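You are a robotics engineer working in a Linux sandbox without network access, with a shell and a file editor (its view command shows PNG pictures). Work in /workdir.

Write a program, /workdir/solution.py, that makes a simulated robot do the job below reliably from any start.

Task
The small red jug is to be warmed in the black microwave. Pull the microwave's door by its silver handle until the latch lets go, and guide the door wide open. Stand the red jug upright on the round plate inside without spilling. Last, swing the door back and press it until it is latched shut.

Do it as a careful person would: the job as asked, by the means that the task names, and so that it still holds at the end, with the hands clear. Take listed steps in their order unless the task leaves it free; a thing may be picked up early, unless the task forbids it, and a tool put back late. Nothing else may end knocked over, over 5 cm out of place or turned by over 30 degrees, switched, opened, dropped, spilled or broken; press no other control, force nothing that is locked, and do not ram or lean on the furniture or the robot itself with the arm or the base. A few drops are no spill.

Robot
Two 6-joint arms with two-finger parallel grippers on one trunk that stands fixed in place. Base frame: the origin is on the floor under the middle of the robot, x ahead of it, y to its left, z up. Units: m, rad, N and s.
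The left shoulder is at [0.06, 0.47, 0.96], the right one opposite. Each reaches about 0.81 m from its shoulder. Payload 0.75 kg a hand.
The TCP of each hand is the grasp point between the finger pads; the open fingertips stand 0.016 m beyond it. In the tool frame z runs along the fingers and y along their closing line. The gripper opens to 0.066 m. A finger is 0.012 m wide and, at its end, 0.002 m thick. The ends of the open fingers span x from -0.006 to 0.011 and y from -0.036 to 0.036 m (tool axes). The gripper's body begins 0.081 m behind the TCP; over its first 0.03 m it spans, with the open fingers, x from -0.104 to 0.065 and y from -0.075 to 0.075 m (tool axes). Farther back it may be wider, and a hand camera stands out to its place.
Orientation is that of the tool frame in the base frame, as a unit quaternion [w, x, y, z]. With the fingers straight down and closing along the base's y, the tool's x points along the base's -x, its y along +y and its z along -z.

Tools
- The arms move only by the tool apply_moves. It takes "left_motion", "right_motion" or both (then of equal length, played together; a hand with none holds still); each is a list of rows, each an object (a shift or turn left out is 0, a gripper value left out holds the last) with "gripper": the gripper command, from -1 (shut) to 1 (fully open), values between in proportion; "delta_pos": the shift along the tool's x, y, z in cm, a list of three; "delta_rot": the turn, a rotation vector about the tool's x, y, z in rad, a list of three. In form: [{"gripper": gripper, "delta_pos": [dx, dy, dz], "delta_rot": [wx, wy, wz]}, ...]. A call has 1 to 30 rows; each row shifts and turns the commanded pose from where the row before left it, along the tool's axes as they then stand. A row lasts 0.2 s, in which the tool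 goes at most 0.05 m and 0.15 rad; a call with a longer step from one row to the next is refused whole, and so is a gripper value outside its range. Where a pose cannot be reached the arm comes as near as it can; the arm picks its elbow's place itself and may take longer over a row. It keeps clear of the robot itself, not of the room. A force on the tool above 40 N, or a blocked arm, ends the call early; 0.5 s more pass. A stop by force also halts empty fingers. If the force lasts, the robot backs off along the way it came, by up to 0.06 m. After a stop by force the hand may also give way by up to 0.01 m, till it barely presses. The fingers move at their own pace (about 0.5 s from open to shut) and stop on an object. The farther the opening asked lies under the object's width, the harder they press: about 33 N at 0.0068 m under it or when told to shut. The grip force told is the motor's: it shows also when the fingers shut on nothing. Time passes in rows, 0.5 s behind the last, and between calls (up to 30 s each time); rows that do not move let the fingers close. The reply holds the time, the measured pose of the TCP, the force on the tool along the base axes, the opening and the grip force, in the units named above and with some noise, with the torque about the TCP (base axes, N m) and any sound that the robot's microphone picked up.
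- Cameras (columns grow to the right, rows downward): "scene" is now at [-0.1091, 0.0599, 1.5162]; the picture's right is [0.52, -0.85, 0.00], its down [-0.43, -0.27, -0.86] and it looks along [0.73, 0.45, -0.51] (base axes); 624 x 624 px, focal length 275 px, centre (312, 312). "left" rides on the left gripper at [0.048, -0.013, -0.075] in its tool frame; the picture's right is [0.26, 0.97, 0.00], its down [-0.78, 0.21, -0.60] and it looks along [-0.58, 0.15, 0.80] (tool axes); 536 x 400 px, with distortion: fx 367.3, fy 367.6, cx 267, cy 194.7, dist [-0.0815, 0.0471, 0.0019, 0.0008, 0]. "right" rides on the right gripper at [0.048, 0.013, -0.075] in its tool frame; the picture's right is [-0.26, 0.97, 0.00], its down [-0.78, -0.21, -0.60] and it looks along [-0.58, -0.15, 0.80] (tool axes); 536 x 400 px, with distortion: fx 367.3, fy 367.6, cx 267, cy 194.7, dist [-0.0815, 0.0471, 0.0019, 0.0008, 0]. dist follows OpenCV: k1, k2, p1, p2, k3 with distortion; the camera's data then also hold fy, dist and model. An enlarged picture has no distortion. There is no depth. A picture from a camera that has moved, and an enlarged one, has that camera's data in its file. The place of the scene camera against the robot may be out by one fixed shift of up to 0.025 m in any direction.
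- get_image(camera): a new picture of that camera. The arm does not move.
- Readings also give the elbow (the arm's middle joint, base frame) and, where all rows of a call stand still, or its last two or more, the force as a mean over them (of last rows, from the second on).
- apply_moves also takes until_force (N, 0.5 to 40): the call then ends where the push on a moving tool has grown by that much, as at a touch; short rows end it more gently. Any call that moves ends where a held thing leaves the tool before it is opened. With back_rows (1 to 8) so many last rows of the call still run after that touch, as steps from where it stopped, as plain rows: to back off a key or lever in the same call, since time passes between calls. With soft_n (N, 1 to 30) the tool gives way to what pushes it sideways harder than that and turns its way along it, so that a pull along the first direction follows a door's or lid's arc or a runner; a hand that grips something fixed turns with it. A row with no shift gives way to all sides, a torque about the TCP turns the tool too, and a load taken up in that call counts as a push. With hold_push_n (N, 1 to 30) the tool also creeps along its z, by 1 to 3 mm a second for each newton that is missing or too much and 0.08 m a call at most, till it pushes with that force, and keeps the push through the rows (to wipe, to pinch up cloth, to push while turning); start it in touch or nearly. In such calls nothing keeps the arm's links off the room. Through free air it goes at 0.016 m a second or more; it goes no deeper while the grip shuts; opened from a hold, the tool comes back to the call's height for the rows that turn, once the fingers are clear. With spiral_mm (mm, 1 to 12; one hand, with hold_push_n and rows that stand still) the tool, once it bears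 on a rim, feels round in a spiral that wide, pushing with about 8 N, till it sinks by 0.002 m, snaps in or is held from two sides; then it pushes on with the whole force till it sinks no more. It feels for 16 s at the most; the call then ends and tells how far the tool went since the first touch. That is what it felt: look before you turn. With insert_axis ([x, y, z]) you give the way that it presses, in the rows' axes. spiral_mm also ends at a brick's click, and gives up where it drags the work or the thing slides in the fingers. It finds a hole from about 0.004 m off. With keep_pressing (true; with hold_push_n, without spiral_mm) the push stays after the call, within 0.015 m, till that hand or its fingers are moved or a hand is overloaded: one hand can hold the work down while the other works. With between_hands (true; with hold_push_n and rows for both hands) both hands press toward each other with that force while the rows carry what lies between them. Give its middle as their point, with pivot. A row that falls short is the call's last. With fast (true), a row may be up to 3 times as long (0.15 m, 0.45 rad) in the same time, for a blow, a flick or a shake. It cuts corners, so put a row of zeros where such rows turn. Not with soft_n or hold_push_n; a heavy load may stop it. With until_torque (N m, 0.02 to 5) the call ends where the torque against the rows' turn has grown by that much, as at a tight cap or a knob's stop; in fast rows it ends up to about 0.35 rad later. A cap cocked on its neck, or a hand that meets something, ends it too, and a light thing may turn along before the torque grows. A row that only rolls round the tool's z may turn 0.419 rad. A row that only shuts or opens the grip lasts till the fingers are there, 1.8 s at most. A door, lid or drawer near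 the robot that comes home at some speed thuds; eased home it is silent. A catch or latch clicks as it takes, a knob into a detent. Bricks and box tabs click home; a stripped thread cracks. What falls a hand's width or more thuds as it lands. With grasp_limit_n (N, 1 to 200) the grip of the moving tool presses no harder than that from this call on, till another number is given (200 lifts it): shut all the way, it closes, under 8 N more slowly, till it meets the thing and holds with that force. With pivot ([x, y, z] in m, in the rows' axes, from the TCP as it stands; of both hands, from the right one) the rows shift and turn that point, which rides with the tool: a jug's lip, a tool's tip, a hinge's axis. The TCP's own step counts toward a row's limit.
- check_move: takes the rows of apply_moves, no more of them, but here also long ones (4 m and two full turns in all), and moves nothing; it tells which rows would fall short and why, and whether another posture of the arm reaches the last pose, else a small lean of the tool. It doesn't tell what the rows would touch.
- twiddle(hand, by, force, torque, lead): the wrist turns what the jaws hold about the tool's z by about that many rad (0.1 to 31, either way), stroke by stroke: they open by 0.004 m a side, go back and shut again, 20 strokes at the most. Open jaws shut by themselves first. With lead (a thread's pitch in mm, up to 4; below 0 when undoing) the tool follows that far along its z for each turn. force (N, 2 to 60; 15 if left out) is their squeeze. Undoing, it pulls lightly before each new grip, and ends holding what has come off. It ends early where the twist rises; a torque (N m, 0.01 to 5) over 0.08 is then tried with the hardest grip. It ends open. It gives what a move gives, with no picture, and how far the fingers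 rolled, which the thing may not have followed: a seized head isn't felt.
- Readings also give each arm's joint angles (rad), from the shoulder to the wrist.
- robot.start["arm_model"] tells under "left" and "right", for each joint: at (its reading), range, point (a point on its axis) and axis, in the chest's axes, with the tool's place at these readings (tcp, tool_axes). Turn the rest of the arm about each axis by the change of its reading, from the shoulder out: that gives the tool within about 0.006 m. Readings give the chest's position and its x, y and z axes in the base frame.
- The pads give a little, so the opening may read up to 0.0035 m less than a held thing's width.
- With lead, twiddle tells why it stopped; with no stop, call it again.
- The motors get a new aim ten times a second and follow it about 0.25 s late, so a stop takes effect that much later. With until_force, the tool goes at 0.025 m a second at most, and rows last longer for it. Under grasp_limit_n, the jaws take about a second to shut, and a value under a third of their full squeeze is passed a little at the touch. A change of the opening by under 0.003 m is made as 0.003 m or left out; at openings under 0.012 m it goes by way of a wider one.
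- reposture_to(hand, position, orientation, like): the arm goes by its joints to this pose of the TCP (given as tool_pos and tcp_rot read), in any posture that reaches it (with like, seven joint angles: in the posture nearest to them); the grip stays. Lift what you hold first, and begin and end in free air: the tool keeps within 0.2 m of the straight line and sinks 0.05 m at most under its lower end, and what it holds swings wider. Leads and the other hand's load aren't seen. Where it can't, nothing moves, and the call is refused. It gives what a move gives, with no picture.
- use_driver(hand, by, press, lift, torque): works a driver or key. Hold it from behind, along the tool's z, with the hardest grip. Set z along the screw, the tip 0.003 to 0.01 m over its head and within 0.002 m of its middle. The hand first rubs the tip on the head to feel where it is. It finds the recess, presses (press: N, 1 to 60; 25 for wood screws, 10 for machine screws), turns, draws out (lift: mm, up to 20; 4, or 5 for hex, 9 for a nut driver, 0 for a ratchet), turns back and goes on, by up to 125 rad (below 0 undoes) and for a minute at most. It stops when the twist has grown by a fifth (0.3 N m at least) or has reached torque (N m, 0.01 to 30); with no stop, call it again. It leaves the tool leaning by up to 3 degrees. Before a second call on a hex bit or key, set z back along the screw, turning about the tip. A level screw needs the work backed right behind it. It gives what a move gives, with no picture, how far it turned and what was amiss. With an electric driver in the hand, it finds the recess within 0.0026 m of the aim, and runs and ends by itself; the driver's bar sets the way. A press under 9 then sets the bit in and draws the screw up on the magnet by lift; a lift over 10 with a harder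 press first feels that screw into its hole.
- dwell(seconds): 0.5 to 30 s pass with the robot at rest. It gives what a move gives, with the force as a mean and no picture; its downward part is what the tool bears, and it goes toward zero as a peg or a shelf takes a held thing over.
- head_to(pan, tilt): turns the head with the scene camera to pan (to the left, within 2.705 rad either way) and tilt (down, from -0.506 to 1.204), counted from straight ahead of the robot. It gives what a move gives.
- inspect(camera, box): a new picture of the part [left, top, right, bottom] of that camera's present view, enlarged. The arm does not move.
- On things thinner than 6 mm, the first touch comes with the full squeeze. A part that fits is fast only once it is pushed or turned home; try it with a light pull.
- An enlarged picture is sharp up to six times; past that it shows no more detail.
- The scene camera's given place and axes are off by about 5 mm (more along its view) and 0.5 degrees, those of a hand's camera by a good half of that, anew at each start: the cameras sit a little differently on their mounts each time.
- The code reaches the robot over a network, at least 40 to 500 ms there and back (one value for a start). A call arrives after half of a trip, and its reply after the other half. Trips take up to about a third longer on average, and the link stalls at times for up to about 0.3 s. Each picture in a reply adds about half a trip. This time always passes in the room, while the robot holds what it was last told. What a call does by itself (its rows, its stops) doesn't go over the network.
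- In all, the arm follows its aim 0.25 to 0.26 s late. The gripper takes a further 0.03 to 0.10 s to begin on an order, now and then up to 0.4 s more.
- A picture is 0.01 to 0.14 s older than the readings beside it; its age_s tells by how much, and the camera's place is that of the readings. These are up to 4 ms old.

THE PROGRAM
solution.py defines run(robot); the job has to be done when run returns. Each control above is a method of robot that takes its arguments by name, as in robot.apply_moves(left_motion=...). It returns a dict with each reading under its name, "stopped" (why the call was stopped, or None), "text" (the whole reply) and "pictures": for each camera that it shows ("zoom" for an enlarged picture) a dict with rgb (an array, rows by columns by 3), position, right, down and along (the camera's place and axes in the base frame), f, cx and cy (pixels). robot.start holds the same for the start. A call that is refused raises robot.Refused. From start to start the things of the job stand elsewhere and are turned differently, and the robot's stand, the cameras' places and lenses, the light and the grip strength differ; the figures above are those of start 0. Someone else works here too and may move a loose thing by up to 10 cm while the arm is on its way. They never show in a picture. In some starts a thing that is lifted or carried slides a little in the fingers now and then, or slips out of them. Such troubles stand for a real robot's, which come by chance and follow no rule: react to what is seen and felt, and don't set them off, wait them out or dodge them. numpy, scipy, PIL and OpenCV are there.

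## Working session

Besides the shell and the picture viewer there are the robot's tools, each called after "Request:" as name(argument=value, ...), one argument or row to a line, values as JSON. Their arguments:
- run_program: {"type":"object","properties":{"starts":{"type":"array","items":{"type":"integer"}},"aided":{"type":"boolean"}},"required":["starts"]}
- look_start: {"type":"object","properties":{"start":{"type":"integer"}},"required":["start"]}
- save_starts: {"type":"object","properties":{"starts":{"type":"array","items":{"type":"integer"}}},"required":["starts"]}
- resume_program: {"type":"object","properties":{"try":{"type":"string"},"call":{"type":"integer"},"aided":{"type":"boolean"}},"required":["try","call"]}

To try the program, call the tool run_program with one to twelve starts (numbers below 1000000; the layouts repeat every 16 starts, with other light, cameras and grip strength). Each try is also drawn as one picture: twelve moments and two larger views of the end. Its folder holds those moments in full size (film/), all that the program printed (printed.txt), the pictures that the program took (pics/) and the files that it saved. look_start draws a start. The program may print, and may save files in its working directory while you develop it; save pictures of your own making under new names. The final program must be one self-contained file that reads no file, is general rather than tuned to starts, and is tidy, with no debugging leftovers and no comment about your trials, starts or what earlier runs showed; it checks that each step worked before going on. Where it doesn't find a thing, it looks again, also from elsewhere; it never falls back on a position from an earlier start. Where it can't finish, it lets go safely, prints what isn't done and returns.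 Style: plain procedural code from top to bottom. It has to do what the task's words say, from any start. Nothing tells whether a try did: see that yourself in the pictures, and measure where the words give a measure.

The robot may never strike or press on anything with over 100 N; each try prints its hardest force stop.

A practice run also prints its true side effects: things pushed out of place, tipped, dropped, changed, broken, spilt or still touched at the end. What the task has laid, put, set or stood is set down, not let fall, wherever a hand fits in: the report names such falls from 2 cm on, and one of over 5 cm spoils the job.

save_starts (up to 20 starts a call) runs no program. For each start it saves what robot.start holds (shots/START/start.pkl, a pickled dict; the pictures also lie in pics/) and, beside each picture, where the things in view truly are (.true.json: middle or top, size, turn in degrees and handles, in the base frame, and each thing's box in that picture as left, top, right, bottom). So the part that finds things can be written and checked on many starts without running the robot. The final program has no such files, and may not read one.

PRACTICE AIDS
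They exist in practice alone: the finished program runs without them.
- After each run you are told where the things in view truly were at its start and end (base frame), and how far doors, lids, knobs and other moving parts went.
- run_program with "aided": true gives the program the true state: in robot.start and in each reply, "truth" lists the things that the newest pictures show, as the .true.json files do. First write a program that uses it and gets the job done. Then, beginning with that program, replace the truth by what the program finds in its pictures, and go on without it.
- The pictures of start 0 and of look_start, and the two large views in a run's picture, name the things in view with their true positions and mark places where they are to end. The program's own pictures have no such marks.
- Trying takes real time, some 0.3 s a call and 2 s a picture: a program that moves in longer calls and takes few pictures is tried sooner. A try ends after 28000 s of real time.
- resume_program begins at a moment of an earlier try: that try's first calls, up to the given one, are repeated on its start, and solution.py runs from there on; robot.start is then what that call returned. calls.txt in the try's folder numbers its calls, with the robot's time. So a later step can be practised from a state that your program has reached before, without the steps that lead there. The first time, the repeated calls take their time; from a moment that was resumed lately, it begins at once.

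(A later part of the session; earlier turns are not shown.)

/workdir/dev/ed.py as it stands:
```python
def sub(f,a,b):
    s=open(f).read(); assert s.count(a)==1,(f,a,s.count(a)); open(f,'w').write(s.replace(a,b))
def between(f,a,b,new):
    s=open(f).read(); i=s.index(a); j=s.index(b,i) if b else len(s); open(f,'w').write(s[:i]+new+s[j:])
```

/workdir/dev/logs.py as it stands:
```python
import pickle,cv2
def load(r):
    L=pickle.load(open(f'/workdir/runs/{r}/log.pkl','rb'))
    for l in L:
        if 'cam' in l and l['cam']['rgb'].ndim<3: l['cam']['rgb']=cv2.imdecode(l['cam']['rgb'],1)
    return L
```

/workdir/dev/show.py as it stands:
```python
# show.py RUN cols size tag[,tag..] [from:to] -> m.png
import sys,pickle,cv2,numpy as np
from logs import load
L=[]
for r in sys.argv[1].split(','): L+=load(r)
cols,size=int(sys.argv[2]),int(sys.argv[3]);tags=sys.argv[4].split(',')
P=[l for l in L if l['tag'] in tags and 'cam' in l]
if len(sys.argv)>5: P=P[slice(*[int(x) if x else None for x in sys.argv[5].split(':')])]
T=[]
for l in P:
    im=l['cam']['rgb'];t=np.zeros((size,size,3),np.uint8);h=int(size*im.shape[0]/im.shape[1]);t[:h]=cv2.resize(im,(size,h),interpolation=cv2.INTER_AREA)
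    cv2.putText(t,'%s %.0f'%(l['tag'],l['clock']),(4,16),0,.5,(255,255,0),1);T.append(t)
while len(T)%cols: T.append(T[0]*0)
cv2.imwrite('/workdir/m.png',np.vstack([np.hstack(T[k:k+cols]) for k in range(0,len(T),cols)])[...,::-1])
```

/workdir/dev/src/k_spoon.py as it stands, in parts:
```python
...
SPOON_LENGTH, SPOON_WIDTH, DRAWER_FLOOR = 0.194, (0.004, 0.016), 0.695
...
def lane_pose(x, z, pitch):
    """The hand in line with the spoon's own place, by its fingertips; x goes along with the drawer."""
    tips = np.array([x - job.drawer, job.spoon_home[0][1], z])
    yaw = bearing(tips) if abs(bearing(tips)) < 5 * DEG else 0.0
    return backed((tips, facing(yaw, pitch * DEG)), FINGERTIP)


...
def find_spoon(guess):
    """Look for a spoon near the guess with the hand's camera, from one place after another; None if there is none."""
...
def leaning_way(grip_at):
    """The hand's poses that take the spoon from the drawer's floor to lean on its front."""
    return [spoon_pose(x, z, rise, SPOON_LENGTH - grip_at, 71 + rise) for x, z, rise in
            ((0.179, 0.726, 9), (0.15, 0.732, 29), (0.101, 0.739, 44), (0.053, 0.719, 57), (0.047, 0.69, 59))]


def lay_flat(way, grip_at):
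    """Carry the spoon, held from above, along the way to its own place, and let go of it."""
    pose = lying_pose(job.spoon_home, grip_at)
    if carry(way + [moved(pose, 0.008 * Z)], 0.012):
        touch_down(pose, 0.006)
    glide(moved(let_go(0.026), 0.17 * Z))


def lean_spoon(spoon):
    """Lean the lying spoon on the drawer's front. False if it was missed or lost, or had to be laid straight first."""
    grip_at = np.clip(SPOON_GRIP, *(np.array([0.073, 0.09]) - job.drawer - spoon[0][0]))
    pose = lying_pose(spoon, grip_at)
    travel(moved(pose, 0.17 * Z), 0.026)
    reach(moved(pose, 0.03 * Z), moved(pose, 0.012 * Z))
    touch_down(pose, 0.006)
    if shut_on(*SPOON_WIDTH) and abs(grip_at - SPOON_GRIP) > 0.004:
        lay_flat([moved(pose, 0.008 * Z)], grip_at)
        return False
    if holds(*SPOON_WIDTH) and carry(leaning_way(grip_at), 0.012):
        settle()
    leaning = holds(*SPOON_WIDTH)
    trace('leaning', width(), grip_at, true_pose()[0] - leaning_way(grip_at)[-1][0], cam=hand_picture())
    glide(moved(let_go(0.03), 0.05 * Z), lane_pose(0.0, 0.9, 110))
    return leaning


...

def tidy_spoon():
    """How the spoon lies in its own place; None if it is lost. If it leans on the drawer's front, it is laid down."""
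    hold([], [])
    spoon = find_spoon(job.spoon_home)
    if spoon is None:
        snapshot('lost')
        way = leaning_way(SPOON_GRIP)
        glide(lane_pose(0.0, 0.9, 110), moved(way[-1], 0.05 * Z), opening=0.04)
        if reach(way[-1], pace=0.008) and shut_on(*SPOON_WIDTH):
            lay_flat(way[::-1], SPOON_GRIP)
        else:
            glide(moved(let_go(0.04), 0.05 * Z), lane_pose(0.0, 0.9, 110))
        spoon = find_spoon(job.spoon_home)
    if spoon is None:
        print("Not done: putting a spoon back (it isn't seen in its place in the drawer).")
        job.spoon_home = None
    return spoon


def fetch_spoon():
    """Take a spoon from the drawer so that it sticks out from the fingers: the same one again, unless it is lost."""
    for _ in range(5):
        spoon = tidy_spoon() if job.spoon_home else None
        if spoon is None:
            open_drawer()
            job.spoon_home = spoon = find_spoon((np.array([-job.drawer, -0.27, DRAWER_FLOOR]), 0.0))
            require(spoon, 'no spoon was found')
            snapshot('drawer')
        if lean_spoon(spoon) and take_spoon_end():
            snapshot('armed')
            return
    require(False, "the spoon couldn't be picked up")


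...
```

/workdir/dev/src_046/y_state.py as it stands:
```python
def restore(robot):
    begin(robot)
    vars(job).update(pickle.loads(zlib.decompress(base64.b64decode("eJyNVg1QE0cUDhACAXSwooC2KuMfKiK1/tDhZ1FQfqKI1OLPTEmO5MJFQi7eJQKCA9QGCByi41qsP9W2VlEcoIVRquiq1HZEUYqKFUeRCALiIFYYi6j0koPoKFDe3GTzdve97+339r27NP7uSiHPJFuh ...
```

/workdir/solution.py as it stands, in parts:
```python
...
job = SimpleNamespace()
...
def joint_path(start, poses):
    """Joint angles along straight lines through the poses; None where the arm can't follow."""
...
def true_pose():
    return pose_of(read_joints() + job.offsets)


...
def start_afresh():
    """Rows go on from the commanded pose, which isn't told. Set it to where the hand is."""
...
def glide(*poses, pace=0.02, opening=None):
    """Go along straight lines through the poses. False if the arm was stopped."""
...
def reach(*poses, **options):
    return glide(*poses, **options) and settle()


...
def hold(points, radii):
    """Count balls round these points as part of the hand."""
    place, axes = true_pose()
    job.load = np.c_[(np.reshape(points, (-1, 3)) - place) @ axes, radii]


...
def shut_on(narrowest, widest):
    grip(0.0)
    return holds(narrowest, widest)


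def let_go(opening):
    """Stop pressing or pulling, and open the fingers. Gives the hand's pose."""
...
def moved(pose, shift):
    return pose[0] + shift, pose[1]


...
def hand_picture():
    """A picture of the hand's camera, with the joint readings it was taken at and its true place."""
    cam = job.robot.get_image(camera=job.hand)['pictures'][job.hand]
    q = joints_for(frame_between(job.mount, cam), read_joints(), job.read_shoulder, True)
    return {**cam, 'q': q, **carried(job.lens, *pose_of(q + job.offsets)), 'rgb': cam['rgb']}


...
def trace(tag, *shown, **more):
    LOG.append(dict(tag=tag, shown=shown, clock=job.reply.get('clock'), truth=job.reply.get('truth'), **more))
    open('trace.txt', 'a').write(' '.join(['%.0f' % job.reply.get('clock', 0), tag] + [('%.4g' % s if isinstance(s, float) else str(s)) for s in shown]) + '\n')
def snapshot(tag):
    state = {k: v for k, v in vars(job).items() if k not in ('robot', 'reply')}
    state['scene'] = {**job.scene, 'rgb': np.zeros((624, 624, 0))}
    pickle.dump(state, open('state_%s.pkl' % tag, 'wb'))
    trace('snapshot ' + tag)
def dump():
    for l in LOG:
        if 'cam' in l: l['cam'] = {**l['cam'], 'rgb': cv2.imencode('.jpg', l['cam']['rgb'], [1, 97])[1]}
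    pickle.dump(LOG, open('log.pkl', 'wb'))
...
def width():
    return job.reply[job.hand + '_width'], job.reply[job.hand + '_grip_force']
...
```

Request:
run_program(
  starts=[143,159,130,85,153,146],
  aided=true,
)

```text
start 143: the program ran to its end; ended at 215 s after 86 calls; force stops 0; side effects: none; picture: runs/049_start143/film.png
truly, at the start (base frame, m): microwave door middle [0.482, -0.431, 1.011], turned to 0.0 degrees (shut 0.0, open 100.0); starter culture jug middle [0.425, -0.621, 1.183], turned 41.0 degrees; microwave time dial middle [0.291, -0.586, 1.017], turned to -0.0 degrees (shut 0.0, open 330.0); microwave stop button middle [0.313, -0.577, 0.909], slid to -0.0 (shut 0.0, open 0.002); microwave start button middle [0.282, -0.608, 0.909], slid to -0.0 (shut 0.0, open 0.002); microwave turntable middle [0.604, -0.565, 0.908], turned to 0.0 degrees (shut 0.0, open 90.0)
truly, at the end (base frame, m): microwave door middle [0.482, -0.431, 1.011], turned to -0.0 degrees (shut 0.0, open 100.0); starter culture jug middle [0.617, -0.495, 0.945], turned 76.0 degrees; microwave plate top [0.604, -0.565, 0.912], turned -136.0 degrees; microwave time dial middle [0.291, -0.586, 1.017], turned to -0.0 degrees (shut 0.0, open 330.0); microwave stop button middle [0.313, -0.577, 0.909], slid to -0.0 (shut 0.0, open 0.002); microwave start button middle [0.282, -0.608, 0.909], slid to -0.0 (shut 0.0, open 0.002)
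truly, parts that move: microwave door turns from 0 (shut) to 100 (open) degrees: 0 at the start, 0 to 81.3 on the way, -0 at the end; microwave time dial turns from 0 (shut) to 330 (open) degrees: -0 at the start, -0 to -0 on the way, -0 at the end; microwave stop button slides from 0 (shut) to 2 (open) mm: -0 at the start, -0 to -0 on the way, -0 at the end; microwave start button slides from 0 (shut) to 2 (open) mm: -0 at the start, -0 to -0 on the way, -0 at the end; microwave turntable turns from 0 (shut) to 90 (open) degrees: 0 at the start, -0.8 to 0 on the way, -0.8 at the end; rice cooker heat dial turns from 210 (shut) to 0 (open) degrees: 210 at the start, 210 to 210 on the way, 210 at the end; first sideboard drawer slides from 0 (shut) to 320 (open) mm: 0 at the start, 0 to 0 on the way, 0 at the end

start 159: the program ran to its end; ended at 225 s after 94 calls; force stops 0; side effects: none; picture: runs/049_start159/film.png
truly, at the start (base frame, m): microwave door middle [0.482, -0.431, 1.011], turned to 0.0 degrees (shut 0.0, open 100.0); starter culture jug middle [0.425, -0.621, 1.183], turned 41.0 degrees; microwave plate top [0.604, -0.565, 0.912], turned -135.0 degrees; microwave time dial middle [0.291, -0.586, 1.017], turned to -0.0 degrees (shut 0.0, open 330.0); microwave stop button middle [0.313, -0.577, 0.909], slid to -0.0 (shut 0.0, open 0.002); microwave start button middle [0.282, -0.608, 0.909], slid to -0.0 (shut 0.0, open 0.002); microwave turntable middle [0.604, -0.565, 0.908], turned to 0.0 degrees (shut 0.0, open 90.0)
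truly, at the end (base frame, m): microwave door middle [0.482, -0.431, 1.011], turned to -0.0 degrees (shut 0.0, open 100.0); starter culture jug middle [0.62, -0.512, 0.945], turned 75.0 degrees; microwave plate top [0.604, -0.565, 0.912], turned -136.0 degrees; microwave time dial middle [0.291, -0.586, 1.017], turned to -0.0 degrees (shut 0.0, open 330.0); microwave stop button middle [0.313, -0.577, 0.909], slid to -0.0 (shut 0.0, open 0.002); microwave start button middle [0.282, -0.608, 0.909], slid to -0.0 (shut 0.0, open 0.002)
truly, parts that move: microwave door turns from 0 (shut) to 100 (open) degrees: 0 at the start, 0 to 84.4 on the way, -0 at the end; microwave time dial turns from 0 (shut) to 330 (open) degrees: -0 at the start, -0 to -0 on the way, -0 at the end; microwave stop button slides from 0 (shut) to 2 (open) mm: -0 at the start, -0 to -0 on the way, -0 at the end; microwave start button slides from 0 (shut) to 2 (open) mm: -0 at the start, -0 to -0 on the way, -0 at the end; microwave turntable turns from 0 (shut) to 90 (open) degrees: 0 at the start, -1.3 to 0 on the way, -1.2 at the end; first sideboard drawer slides from 0 (shut) to 320 (open) mm: 0 at the start, 0 to 0 on the way, 0 at the end; rice cooker heat dial turns from 210 (shut) to 0 (open) degrees: 210 at the start, 210 to 210 on the way, 210 at the end

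start 130: the program ran to its end; ended at 366 s after 214 calls; force stops 1, the hardest at 44 N; side effects: none; picture: runs/049_start130/film.png
truly, at the start (base frame, m): microwave door middle [0.646, 0.436, 1.011], turned to 0.0 degrees (shut 0.0, open 100.0); starter culture jug middle [0.798, 0.177, 1.183], turned 144.0 degrees; microwave time dial middle [0.621, 0.192, 1.017], turned to -0.0 degrees (shut 0.0, open 330.0)
truly, at the end (base frame, m): microwave door middle [0.646, 0.436, 1.011], turned to -0.0 degrees (shut 0.0, open 100.0); starter culture jug middle [0.791, 0.409, 0.945], turned -86.0 degrees
truly, parts that move: microwave door turns from 0 (shut) to 100 (open) degrees: 0 at the start, 0 to 91.4 on the way, -0 at the end; microwave time dial turns from 0 (shut) to 330 (open) degrees: -0 at the start, -0 to -0 on the way, -0 at the end; microwave stop button slides from 0 (shut) to 2 (open) mm: -0 at the start, -0 to -0 on the way, -0 at the end; microwave start button slides from 0 (shut) to 2 (open) mm: -0 at the start, -0 to -0 on the way, -0 at the end; microwave turntable turns from 0 (shut) to 90 (open) degrees: 0 at the start, -0.2 to 0 on the way, -0.2 at the end; rice cooker heat dial turns from 210 (shut) to 0 (open) degrees: 210 at the start, 210 to 210 on the way, 210 at the end; second sideboard drawer slides from 0 (shut) to 320 (open) mm: 0 at the start, 0 to 0 on the way, 0 at the end; first sideboard drawer slides from 0 (shut) to 320 (open) mm: 0 at the start, 0 to 240 on the way, -0 at the end

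start 85: the program ran to its end; ended at 385 s after 210 calls; force stops 0; side effects: none; picture: runs/049_start85/film.png
truly, at the start (base frame, m): microwave door middle [0.646, 0.436, 1.011], turned to 0.0 degrees (shut 0.0, open 100.0); starter culture jug middle [0.833, 0.187, 1.183], turned 143.0 degrees; microwave time dial middle [0.621, 0.192, 1.017], turned to -0.0 degrees (shut 0.0, open 330.0); microwave stop button middle [0.63, 0.214, 0.909], slid to -0.0 (shut 0.0, open 0.002)
truly, at the end (base frame, m): microwave door middle [0.646, 0.436, 1.011], turned to -0.0 degrees (shut 0.0, open 100.0); starter culture jug middle [0.794, 0.408, 0.945], turned -90.0 degrees
truly, parts that move: microwave door turns from 0 (shut) to 100 (open) degrees: 0 at the start, 0 to 91.6 on the way, -0 at the end; microwave time dial turns from 0 (shut) to 330 (open) degrees: -0 at the start, -0 to -0 on the way, -0 at the end; microwave stop button slides from 0 (shut) to 2 (open) mm: -0 at the start, -0 to -0 on the way, -0 at the end; microwave start button slides from 0 (shut) to 2 (open) mm: -0 at the start, -0 to -0 on the way, -0 at the end; rice cooker heat dial turns from 210 (shut) to 0 (open) degrees: 210 at the start, 210 to 210 on the way, 210 at the end; microwave turntable turns from 0 (shut) to 90 (open) degrees: 0 at the start, 0 to 0 on the way, 0 at the end; second sideboard drawer slides from 0 (shut) to 320 (open) mm: 0 at the start, 0 to 0 on the way, 0 at the end; first sideboard drawer slides from 0 (shut) to 320 (open) mm: 0 at the start, 0 to 244.4 on the way, 0.2 at the end

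start 153: the program ran to its end; ended at 496 s after 298 calls; force stops 9, the hardest at 48 N; side effects: best spoon was pushed out of place; sideboard drawer1 was changed; picture: runs/049_start153/film.png
truly, at the start (base frame, m): microwave door middle [0.646, 0.436, 1.011], turned to 0.0 degrees (shut 0.0, open 100.0); starter culture jug middle [0.84, 0.246, 1.183], turned -146.0 degrees; microwave plate top [0.826, 0.428, 0.912], turned -90.0 degrees
truly, at the end (base frame, m): microwave door middle [0.646, 0.436, 1.011], turned to -0.0 degrees (shut 0.0, open 100.0); starter culture jug middle [0.798, 0.45, 0.945], turned 57.0 degrees; microwave time dial middle [0.621, 0.192, 1.017], turned to -0.0 degrees (shut 0.0, open 330.0)
truly, parts that move: microwave door turns from 0 (shut) to 100 (open) degrees: 0 at the start, 0 to 92.1 on the way, -0 at the end; microwave time dial turns from 0 (shut) to 330 (open) degrees: -0 at the start, -0 to -0 on the way, -0 at the end; microwave stop button slides from 0 (shut) to 2 (open) mm: -0 at the start, -0 to -0 on the way, -0 at the end; microwave start button slides from 0 (shut) to 2 (open) mm: -0 at the start, -0 to -0 on the way, -0 at the end; rice cooker heat dial turns from 210 (shut) to 0 (open) degrees: 210 at the start, 210 to 210 on the way, 210 at the end; microwave turntable turns from 0 (shut) to 90 (open) degrees: 0 at the start, 0 to 0 on the way, 0 at the end; second sideboard drawer slides from 0 (shut) to 320 (open) mm: 0 at the start, 0 to 0 on the way, 0 at the end; first sideboard drawer slides from 0 (shut) to 320 (open) mm: 0 at the start, 0 to 238.9 on the way, 22.2 at the end
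Not done: putting a spoon back (it isn't seen in its place in the drawer).
Not done: shutting the drawer (the drawer didn't click shut).

start 146: the program ran to its end; ended at 376 s after 206 calls; force stops 0; side effects: none; picture: runs/049_start146/film.png
truly, at the start (base frame, m): microwave door middle [0.646, 0.436, 1.011], turned to 0.0 degrees (shut 0.0, open 100.0); starter culture jug middle [0.798, 0.177, 1.183], turned 144.0 degrees; microwave time dial middle [0.621, 0.192, 1.017], turned to -0.0 degrees (shut 0.0, open 330.0)
truly, at the end (base frame, m): microwave door middle [0.646, 0.436, 1.011], turned to -0.0 degrees (shut 0.0, open 100.0); microwave time dial middle [0.621, 0.192, 1.017], turned to -0.0 degrees (shut 0.0, open 330.0)
truly, parts that move: microwave door turns from 0 (shut) to 100 (open) degrees: 0 at the start, 0 to 91.9 on the way, -0 at the end; microwave time dial turns from 0 (shut) to 330 (open) degrees: -0 at the start, -0 to -0 on the way, -0 at the end; microwave stop button slides from 0 (shut) to 2 (open) mm: -0 at the start, -0 to -0 on the way, -0 at the end; microwave start button slides from 0 (shut) to 2 (open) mm: -0 at the start, -0 to -0 on the way, -0 at the end; rice cooker heat dial turns from 210 (shut) to 0 (open) degrees: 210 at the start, 210 to 210 on the way, 210 at the end; microwave turntable turns from 0 (shut) to 90 (open) degrees: 0 at the start, 0 to 0 on the way, -0 at the end; second sideboard drawer slides from 0 (shut) to 320 (open) mm: 0 at the start, 0 to 0 on the way, 0 at the end; first sideboard drawer slides from 0 (shut) to 320 (open) mm: 0 at the start, 0 to 238.9 on the way, -0 at the end
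```

```bash
cd /workdir; for s in 143 159 130 85 146; do echo == $s; grep -E '^[0-9]+ (door|narrow|end held|armed|stroke|cut|handle|FAILED|swept)' runs/049_start$s/trace.txt | cut -c1-150; done; echo; grep -vE '^[0-9]+ (settle|route|down|leg|view|afresh)' runs/049_start153/trace.txt | cut -c1-170 | sed -n '8,200p'
```

```text
== 143
84 handle 0 (0.0115, 33.1) [-0.0001  0.0002  0.0024]
101 door 82.66 79.66 0.5
185 door 79.66 79.66 0.4774
196 handle 79.66 (0.0115, 33.0) [0.0003 0.0004 0.0017]
== 159
90 handle 0 (0.0116, 21.7) [ 0.0013 -0.0004  0.0013]
106 door 82.87 81.63 0.5
191 door 82.87 81.62 0.4828
199 handle 82.87 (0.0081, 22.5) [ 0.0013  0.0003 -0.0007]
== 130
48 handle 0 (0.0119, 29.9) [-0.0006 -0.0004  0.0003]
65 door 91.47 91.72 0.5
140 narrow (0.0108, 29.7)
144 end held (0.0122, 30.1)
150 armed (0.0122, 29.7) 0.7918113 10.69
150 stroke 9 0.06125 0.8117 0.8177 0.6577 1 21.93 -0.0158 0
177 swept (0.0122, 29.6) [ 0.0003 -0.0046  0.0007]
186 armed (0.0122, 30.0) 0.801382 14.64
325 cut stopped in row 1 (left hand): the force on the tool passed its limit at 44 N (the readings are from after the stop); the commanded pose is now
340 door 91.47 91.72 0.5
346 handle 91.47 (0.0115, 29.3) [-0.0008 -0.0006  0.0013]
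== 85
47 handle 0 (0.0117, 33.0) [0.0002 0.0005 0.0009]
64 door 92.11 91.49 0.5
143 end held (0.012, 33.1)
149 armed (0.012, 33.3) 0.81563455 6.422
149 stroke 10.12 0.05588 0.8416 0.8363 0.6582 1 25.89 -0.01781 0.01129
177 swept (0.012, 33.1) [-0.002  -0.0017 -0.0028]
186 armed (0.012, 33.4) 0.816041 8.931
358 door 92.11 91.49 0.5
365 handle 92.11 (0.0117, 33.5) [ 0.0006 -0.0005  0.0005]
== 146
47 handle 0 (0.0118, 32.9) [ 0.0003  0.0003 -0.0005]
65 door 91.88 92.13 0.5
141 end held (0.0118, 33.6)
147 armed (0.0115, 33.9) 0.79264 7.153
147 stroke 9.847 0.05615 0.8118 0.8178 0.6578 1 21.92 -0.01584 0
175 swept (0.0112, 32.7) [ 0.0029 -0.0049 -0.0056]
184 armed (0.0112, 33.3) 0.77978605 0.3596
348 door 91.88 92.13 0.5
354 handle 91.88 (0.0115, 33.1) [-0.0013 -0.001   0.0008]

61 swung 92.03 (0.0118, 33.1)  [-11.3, -9.6, 5.9] [-0.0031  0.0005  0.0031]
65 door 92.03 92.27 0.5
65 snapshot open
65 jug [ 0.2251 -0.3673  1.15  ] True
74 ahead [-0.0024 -0.0006  0.    ]
74 yaw 1.4631928 216
74 plan [ 0.2249 -0.3679  1.15  ] 216 0.8273 None None
74 pull 0.5078727 [-0.5396  0.822 ]
88 on pull (0.0067, 33.2) [ 0.0018  0.0009 -0.0001]
98 slid 0.2384 (0.0073, 32.8) [22.0, 1.1, -3.5] 
104 pull 0.42434323 [-0.7271  1.2903]
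107 spoon 0.6296406 [-0.2376 -0.2501  0.695 ] 1.5
107 snapshot drawer
126 leaning (0.0087, 33.3) 0.074 [ 0.0008 -0.0001 -0.0005]
136 at end 0.842 [ 0.0005  0.0003 -0.0013]
137 end held (0.012, 33.3)
140 cut stopped in row 9 (left hand): the held thing left the tool; the commanded pose is now the measured one ['stopped in row 9 (left hand): the held thing left the too
144 spoon 0.172506 [-0.237  -0.3006  0.695 ] 16.5
145 spoon 0.22420117 [-0.2316 -0.2585  0.695 ] -12
148 spoon 0.18003725 [-0.2304 -0.254   0.695 ] -13.5
148 snapshot lost
162 spoon 0.17386818 [-0.2398 -0.3008  0.695 ] 16.5
164 spoon 0.23613839 [-0.2322 -0.2583  0.695 ] -12
166 spoon 0.2011905 [-0.2318 -0.2585  0.695 ] -12
166 pull 0.4219736 [-0.8618  0.1692]
168 spoon 0.56188494 [-0.2364 -0.2955  0.695 ] 0
168 snapshot drawer
187 leaning (0.0084, 33.1) 0.074 [ 0.0002 -0.0004  0.0004]
199 at end 0.842 [-0.0003 -0.0002  0.0009]
200 end held (0.0123, 33.2)
205 snapshot armed
206 armed (0.0123, 33.4) 0.7934105 7.466
206 jug [ 0.2251 -0.3673  1.15  ] True
206 stroke 9.534 0.05647 0.8273 0.8333 0.682 1 22.87 0.05143 0.01413
212 ahead [-0.0028 -0.      0.    ]
221 lane (0.012, 33.1) [-0.0004 -0.0013 -0.0017]
237 swept (0.0123, 33.0) [ 0.0012 -0.0044 -0.0037]
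247 armed (0.012, 33.1) 0.78207594 4.12
247 jug [ 0.1192 -0.0735  1.15  ] True
247 stroke 12.88 0.05383 0.6968 0.7028 0.657 -1 -6.802 0.04878 0
253 ahead [-0.0012 -0.0014  0.    ]
259 lane (0.012, 33.3) [-0.0002 -0.0009 -0.0018]
266 swept (0.012, 33.3) [ 0.0002 -0.0001 -0.0039]
278 armed (0.012, 32.9) 0.79867995 3.734
278 jug [ 0.0957 -0.1535  1.15  ] True
278 snapshot raked
299 laid (0.0112, 33.3) [0.0005 0.002  0.0017]
304 snapshot laid
304 jug [ 0.0957 -0.1535  1.15  ] True
308 ahead [-0.0036 -0.0006  0.    ]
308 yaw 0.5757925 174
310 ahead [-0.0408 -0.0056  0.    ]
310 yaw 1.2528983 177
310 plan [ 0.0957 -0.1541  1.15  ] 177 0.669 None (array([ 0.9202,  0.2936, -0.2588]), array([ 0.072 , -0.1539,  1.197 ]), array([ 0.7144, -0.6501, -0.2588]))
315 like 0.8136
319 like 0.7838
322 at jug [-0.0005 -0.0005 -0.001 ]
335 turned (0.0462, 32.9) [-0.003   0.0011 -0.0001]
340 snapshot turned
340 jug [ 0.0687 -0.1489  1.15  ] True
343 ahead [-0.0024 -0.0008  0.    ]
343 yaw 3.4168344 114
343 plan [ 0.0687 -0.1497  1.15  ] 114 0.642 [ 0.8165  0.4526 -0.3584] None
347 like 0.9006
354 like 0.8344
358 at jug [-0.0009  0.0007 -0.0001]
359 carry [ 0.169  -0.1936  0.912 ] [-0.075 -0.195  0.986]
374 mouth (0.0448, 30.7) [ 0.0007  0.0004 -0.0024]
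382 inside (0.0448, 30.8) [0.0009 0.0031 0.0027]
390 released [0.0015 0.0063 0.0007]
394 ahead [-0.0008  0.0048  0.    ]
397 snapshot placed
400 spoon 0.45599905 [-0.2324 -0.299   0.695 ] 1.5
400 pull 0.41968244 [-0.6793  0.021 ]
418 cut stopped in row 4 (left hand): the force on the tool passed its limit at 47 N (the readings are from after the stop); the commanded pose is now the measured one ['
420 cut stopped in row 7 (left hand): the force on the tool passed its limit at 40 N (the readings are from after the stop); the commanded pose is now the measured one ['
422 cut stopped in row 2 (left hand): the force on the tool passed its limit at 48 N (the readings are from after the stop); the commanded pose is now the measured one ['
425 cut stopped in row 4 (left hand): the force on the tool passed its limit at 40 N (the readings are from after the stop); the commanded pose is now the measured one ['
427 cut stopped in row 4 (left hand): the force on the tool passed its limit at 40 N (the readings are from after the stop); the commanded pose is now the measured one ['
431 pull 0.44782192 [4.2409 0.6001]
438 cut stopped in row 5 (left hand): the force on the tool passed its limit at 40 N (the readings are from after the stop); the commanded pose is now the measured one ['
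442 cut stopped in row 1 (left hand): the force on the tool passed its limit at 45 N (the readings are from after the stop); the commanded pose is now the measured one ['
443 pushed 0 [-0.0241  0.0012 -0.019 ] [0.6, 0.4, 3.1] 
445 pull 0.44430083 [14.8424  0.01  ]
451 cut stopped in row 4 (left hand): the force on the tool passed its limit at 40 N (the readings are from after the stop); the commanded pose is now the measured one ['
456 cut stopped in row 1 (left hand): the force on the tool passed its limit at 46 N (the readings are from after the stop); the commanded pose is now the measured one ['
457 pushed 0 [-0.0237  0.0002 -0.0214] [1.0, -0.8, 5.8] 
460 pull 0.459736 [12.0725 -0.718 ]
460 FAILED shutting the drawer the drawer didn't click shut
470 door 92.03 92.28 0.5
476 handle 92.03 (0.0109, 32.6) [-0.0002 -0.0024  0.0007]
488 press 0 0.8091 (0.0095, 32.8)  [-28.2, 15.4, -2.6]
489 press 0.004 0.2128 (0.0095, 32.8)  [-27.0, 14.7, -3.0]
490 press 0.008 -0.4289 (0.0095, 33.2) heard: click [-27.5, 14.0, -1.5]
```

View /workdir/runs/049_start153/film.png

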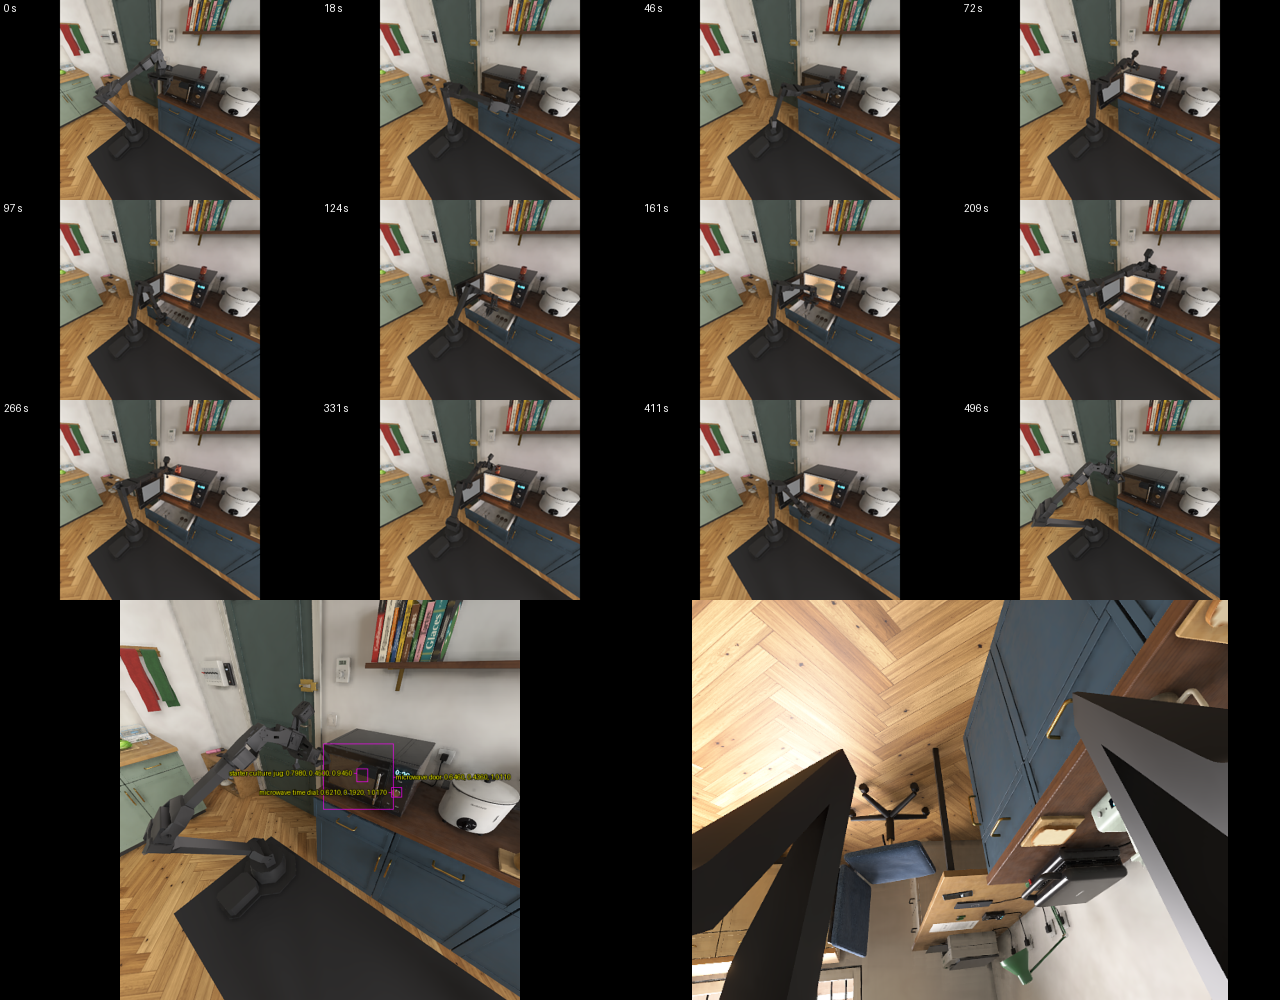

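```bash
cd /workdir; python3 dev/show.py 049_start153 4 400 spoon,leaning,"at end" 2>&1 | tail -3; grep -n "" runs/049_start153/calls.txt | sed -n '1,3p'; grep -E '^[0-9]+ 1(3[5-9]|4[0-9])\.' runs/049_start153/calls.txt | cut -c1-200
```

```text
1:1 0.8 s reposture_to
2:2 5.6 s apply_moves
3:3 6.4 s reposture_to
79 136.3 s apply_moves
80 136.4 s get_image
81 137.4 s apply_moves
82 140.1 s apply_moves
83 140.9 s reposture_to
84 144.0 s apply_moves
85 144.1 s get_image
86 145.4 s apply_moves
87 145.5 s get_image
88 148.2 s apply_moves
89 148.3 s get_image
```

View /workdir/m.png

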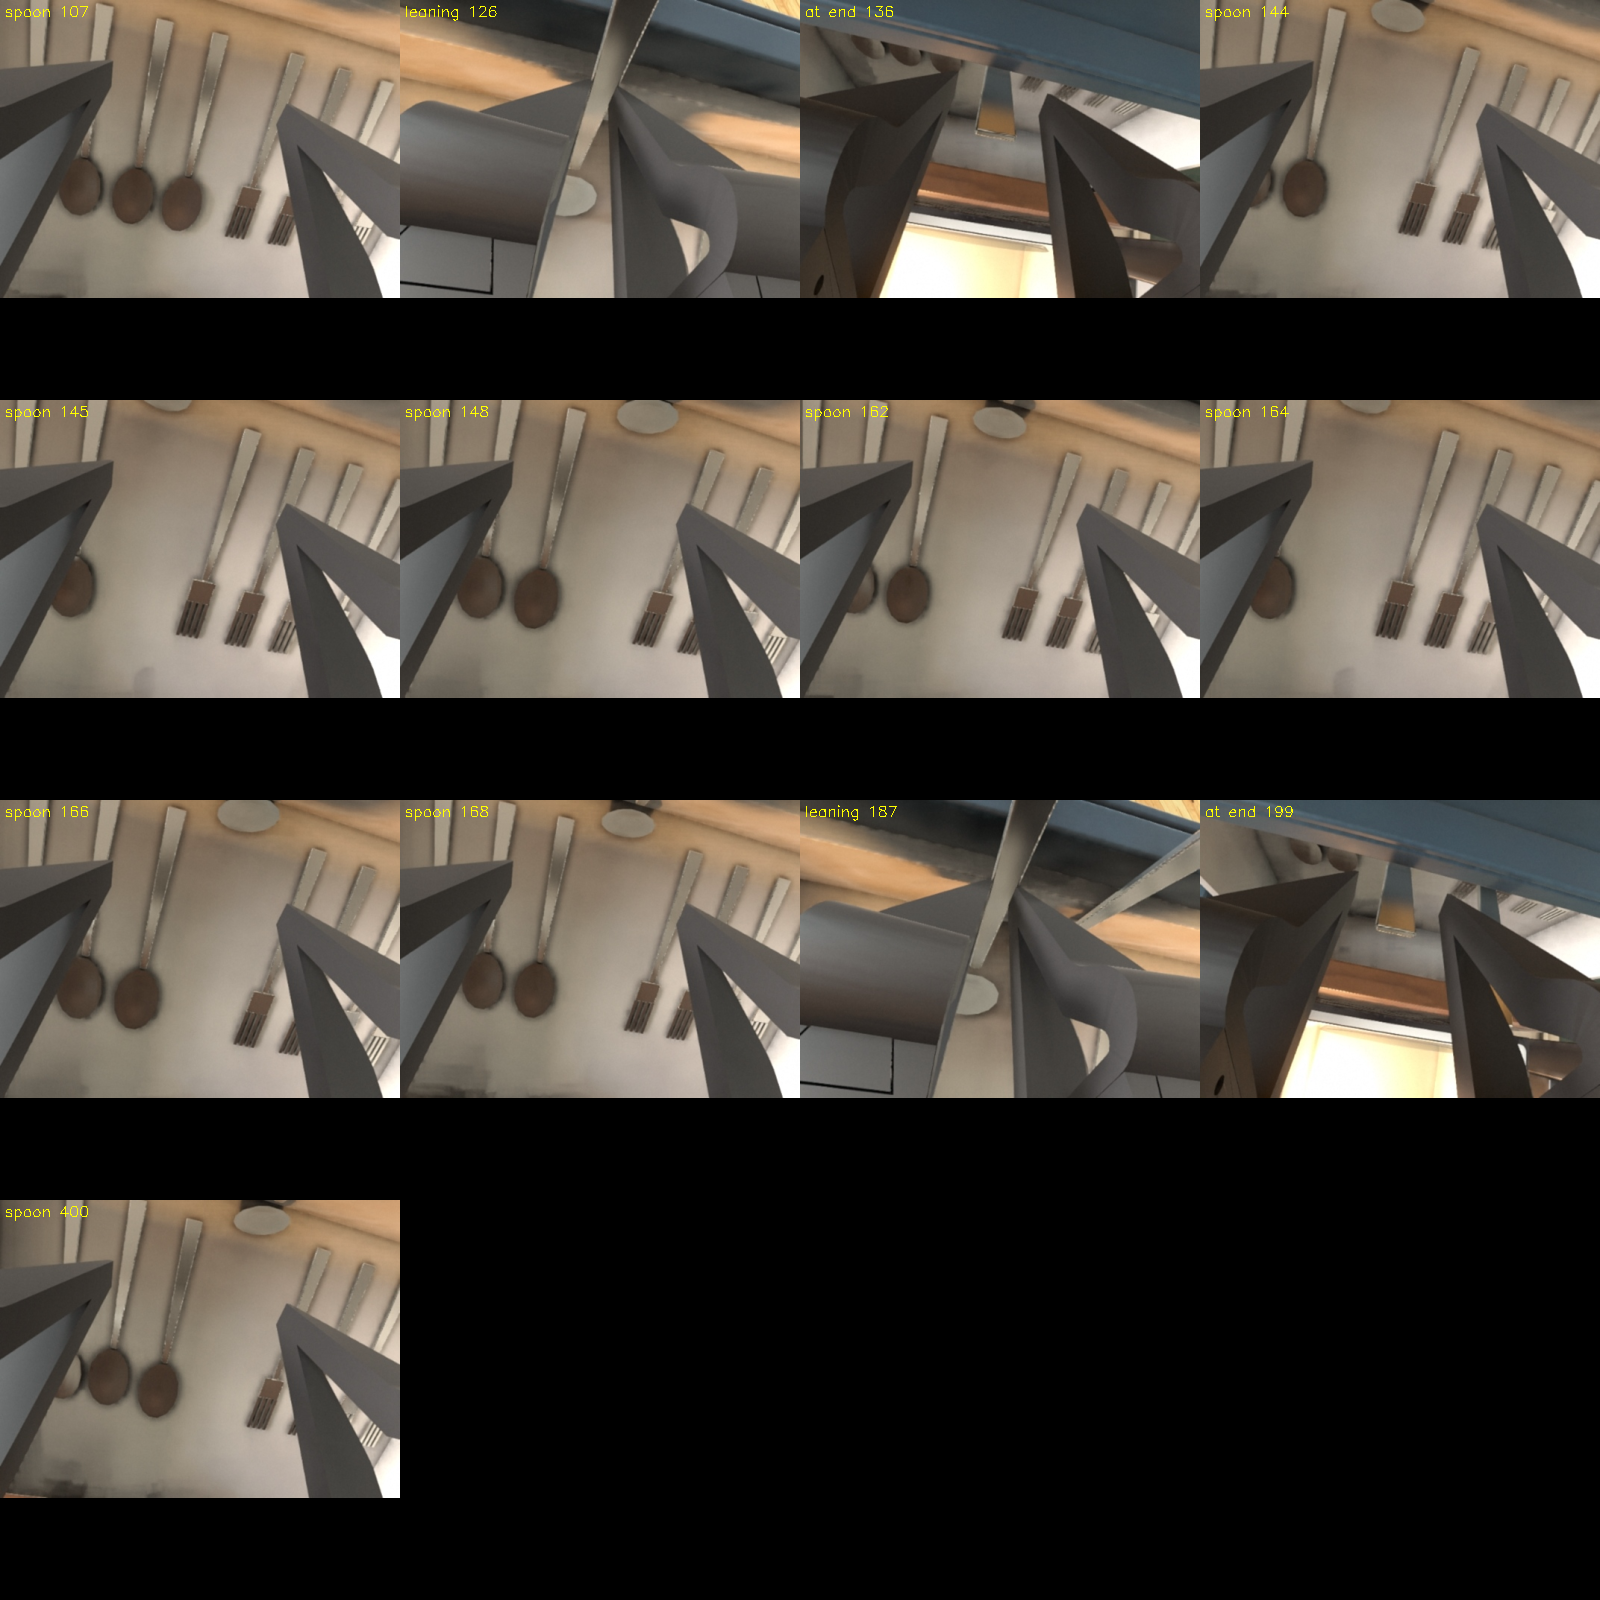

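```bash
cd /workdir; cd dev/src; PYTHONPATH=.. python3 - <<'E'
from ed import *
between('k_spoon.py','def tidy_spoon():','def fetch_spoon','''def tidy_spoon():
    """How the spoon lies in its own place; None if it is lost.

    If it leans on the drawer's front, however steeply, it is pinched just above the edge and laid down.
    """
    hold([], [])
    spoon = find_spoon(job.spoon_home)
    for depth in (0.0, 0.008):
        if spoon is None:
            snapshot('lost')
            pinch = lane_pose(-0.045 - depth, 0.826, 130)
            glide(lane_pose(0.0, 0.9, 110), moved(pinch, 0.05 * Z), opening=0.06)
            if reach(pinch, pace=0.008) and shut_on(0.001, SPOON_WIDTH[1]):
                trace('pinched', width(), true_pose()[0] - pinch[0], cam=hand_picture())
                lay_flat(leaning_way(0.045)[-2::-1], 0.045)
            else:
                glide(moved(let_go(0.06), 0.05 * Z), lane_pose(0.0, 0.9, 110))
            spoon = find_spoon(job.spoon_home)
    if spoon is None:
        print("Not done: putting a spoon back (it isn't seen in its place in the drawer).")
        job.spoon_home = None
    return spoon


''')
sub('k_spoon.py','shut_on(0.001, SPOON_WIDTH[1])','shut_on(*SPOON_WIDTH)')
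E
cat > e20.py <<'E'
def run(robot):
    restore(robot)
    try:
        start_afresh()
        spoon = tidy_spoon()
        print(spoon, job.spoon_home)
        if spoon:
            lean_spoon(spoon)
            print(tidy_spoon())
    finally:
        dump()
E
cd /workdir; ./rs.sh 049_start153 lost e20.py; cat > dev/t59.py <<'E'
import sys,time,pickle;sys.path[:0]=['/workdir','/workdir/dev']
import solution as S
from solution import *
for r in ('049_start153','049_start130','046_start135','046_start156'):
    try: vars(job).update(pickle.load(open(f'runs/{r}/state_drawer.pkl','rb')))
    except Exception as e: print(e); continue
    for d in (0,.008):
        pinch = lane_pose(-0.045-d, 0.826, 130)
        p=joint_path(job.q,[lane_pose(0.0, 0.9, 110), moved(pinch, 0.05 * Z),pinch,*leaning_way(0.045)[-2::-1]])
        print(r,job.spoon_home, p and np.max(np.array(p)-job.offsets,0))
E
python3 dev/t59.py
```

```text
['88 148.2 s apply_moves', '89 148.3 s get_image']
049_start153 (array([-0.2364, -0.2955,  0.695 ]), np.float64(0.0)) [-0.305   0.5824  2.076   0.2538  1.6975 -0.2052]
049_start153 (array([-0.2364, -0.2955,  0.695 ]), np.float64(0.0)) [-0.305   0.5664  2.076   0.2538  1.6809 -0.2052]
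049_start130 (array([-0.2359, -0.2498,  0.695 ]), np.float64(0.026179938779914945)) [-0.2481  0.5348  2.167   0.1884  1.6543 -0.1977]
049_start130 (array([-0.2359, -0.2498,  0.695 ]), np.float64(0.026179938779914945)) [-0.2481  0.5167  2.167   0.1884  1.6389 -0.1984]
046_start135 (array([-0.2372, -0.251 ,  0.695 ]), np.float64(0.026179938779914945)) [-0.0011  0.5185  2.2015  0.012   1.6726  0.0142]
046_start135 (array([-0.2372, -0.251 ,  0.695 ]), np.float64(0.026179938779914945)) [-0.001   0.4996  2.2015  0.012   1.6573  0.0142]
046_start156 (array([-0.2388, -0.2501,  0.695 ]), np.float64(0.026179938779914945)) [-0.2331  0.5749  2.1031  0.1569  1.7381 -0.239 ]
046_start156 (array([-0.2388, -0.2501,  0.695 ]), np.float64(0.026179938779914945)) [-0.2331  0.5583  2.1031  0.1569  1.7214 -0.2395]
```

Request:
resume_program(
  try="049_start153",
  call=89,
  aided=true,
)

```text
start 153: the program ran to its end; ended at 205 s after 42 calls; force stops 2, the hardest at 56 N; side effects: sideboard drawer1 was changed; picture: runs/050_start153/film.png
truly, at the start (base frame, m): microwave door middle [0.646, 0.436, 1.011], turned to 0.0 degrees (shut 0.0, open 100.0); starter culture jug middle [0.84, 0.246, 1.183], turned -146.0 degrees; microwave plate top [0.826, 0.428, 0.912], turned -90.0 degrees
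truly, at the end (base frame, m): microwave door middle [0.445, 0.616, 1.011], turned to 92.0 degrees (shut 0.0, open 100.0); starter culture jug middle [0.84, 0.246, 1.183], turned -146.0 degrees; microwave plate top [0.826, 0.428, 0.912], turned -90.0 degrees; first sideboard drawer middle [0.51, 0.39, 0.721], slid to 0.2389 (shut 0.0, open 0.32); spoon middle [0.491, 0.372, 0.698], turned 0.0 degrees; spoon middle [0.49, 0.326, 0.698], turned 0.0 degrees; fork middle [0.49, 0.441, 0.696], turned -1.0 degrees; spoon middle [0.49, 0.276, 0.698], turned -1.0 degrees; fork middle [0.492, 0.49, 0.696], turned 0.0 degrees; spoon middle [0.492, 0.229, 0.698], turned 1.0 degrees; fork middle [0.491, 0.537, 0.696], turned 0.0 degrees; microwave stop button middle [0.63, 0.214, 0.909], slid to -0.0 (shut 0.0, open 0.002); fork middle [0.491, 0.584, 0.696], turned -1.0 degrees; microwave start button middle [0.63, 0.17, 0.909], slid to -0.0 (shut 0.0, open 0.002); microwave time dial middle [0.621, 0.192, 1.017], turned to -0.0 degrees (shut 0.0, open 330.0); microwave turntable middle [0.826, 0.428, 0.908], turned to 0.0 degrees (shut 0.0, open 90.0)
truly, parts that move: microwave door turns from 0 (shut) to 100 (open) degrees: 0 at the start, 0 to 92 on the way, 92 at the end; microwave time dial turns from 0 (shut) to 330 (open) degrees: -0 at the start, -0 to -0 on the way, -0 at the end; microwave stop button slides from 0 (shut) to 2 (open) mm: -0 at the start, -0 to -0 on the way, -0 at the end; microwave start button slides from 0 (shut) to 2 (open) mm: -0 at the start, -0 to -0 on the way, -0 at the end; rice cooker heat dial turns from 210 (shut) to 0 (open) degrees: 210 at the start, 210 to 210 on the way, 210 at the end; microwave turntable turns from 0 (shut) to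 90 (open) degrees: 0 at the start, 0 to 0 on the way, 0 at the end; second sideboard drawer slides from 0 (shut) to 320 (open) mm: 0 at the start, 0 to 0 on the way, 0 at the end; first sideboard drawer slides from 0 (shut) to 320 (open) mm: 0 at the start, 0 to 238.9 on the way, 238.9 at the end
(array([-0.2591, -0.2471,  0.695 ]), np.float64(0.026179938779914945)) (array([-0.2376, -0.2501,  0.695 ]), np.float64(0.026179938779914945))
(array([-0.2374, -0.2507,  0.695 ]), np.float64(0.026179938779914945))
```

```bash
cd /workdir; cut -c1-170 runs/050_start153/trace.txt | grep -v route; python3 dev/show.py 050_start153 4 400 spoon,leaning,pinched 2>&1 | tail -3
```

```text
149 afresh None (0.0658, 0.2) [-0.0008  0.006  -0.0007  0.0004  0.0013  0.0011]
150 spoon 0.16450576 [-0.2372 -0.3007  0.695 ] 16.5
152 spoon 0.2285321 [-0.2314 -0.2576  0.695 ] -12
155 spoon 0.14235005 [-0.2381 -0.2983  0.695 ] 15
155 snapshot lost
163 settle 2 0.5481 [[-0.1, -0.21, -0.25, 0.02, 0.25, 0.2], [-0.02, -0.84, -0.16, 0.09, 0.23, 0.56]]
164 pinched (0.0081, 32.4) [ 0.0005 -0.0007 -0.0006]
171 cut stopped in row 30 (left hand): the force on the tool passed its limit at 49 N (the readings are from after the stop); the commanded pose is now the measured one [
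172 afresh None (0.0078, 33.2) [-0.0001 -0.0002  0.0004  0.0002 -0.0002 -0.0003]
173 cut stopped in row 3 (left hand): the force on the tool passed its limit at 56 N (the readings are from after the stop); the commanded pose is now the measured one ['
174 afresh None (0.0078, 33.0) [-0.0007 -0.0001 -0.0003 -0.0005  0.0004  0.0018]
180 spoon 0.46223566 [-0.2591 -0.2471  0.695 ] 1.5
189 settle 3 1.809 [[0.0, -0.48, -0.27, -0.46, 0.05, 0.2], [-0.02, -0.67, 0.31, 0.09, -0.33, 0.57]]
190 down 3 [-0.8292  0.7643  3.0479] [-6.8, 2.8, 8.4]
191 down 0 [0.4129 0.1962 2.1002] [-11.0, 2.9, 13.3]
192 down -3 [1.7511 0.1795 2.1993] [-12.2, 2.9, 18.8]
196 down 3 [ 0.4106 -0.213   2.718 ] [-7.3, 0.9, 5.0]
197 down 0 [ 1.7171 -0.7016  2.2396] [-8.0, 2.4, 10.9]
198 down -3 [ 2.9773 -0.7145  2.1486] [-10.3, 2.5, 15.2]
205 spoon 0.4198639 [-0.2374 -0.2507  0.695 ] 1.5
```

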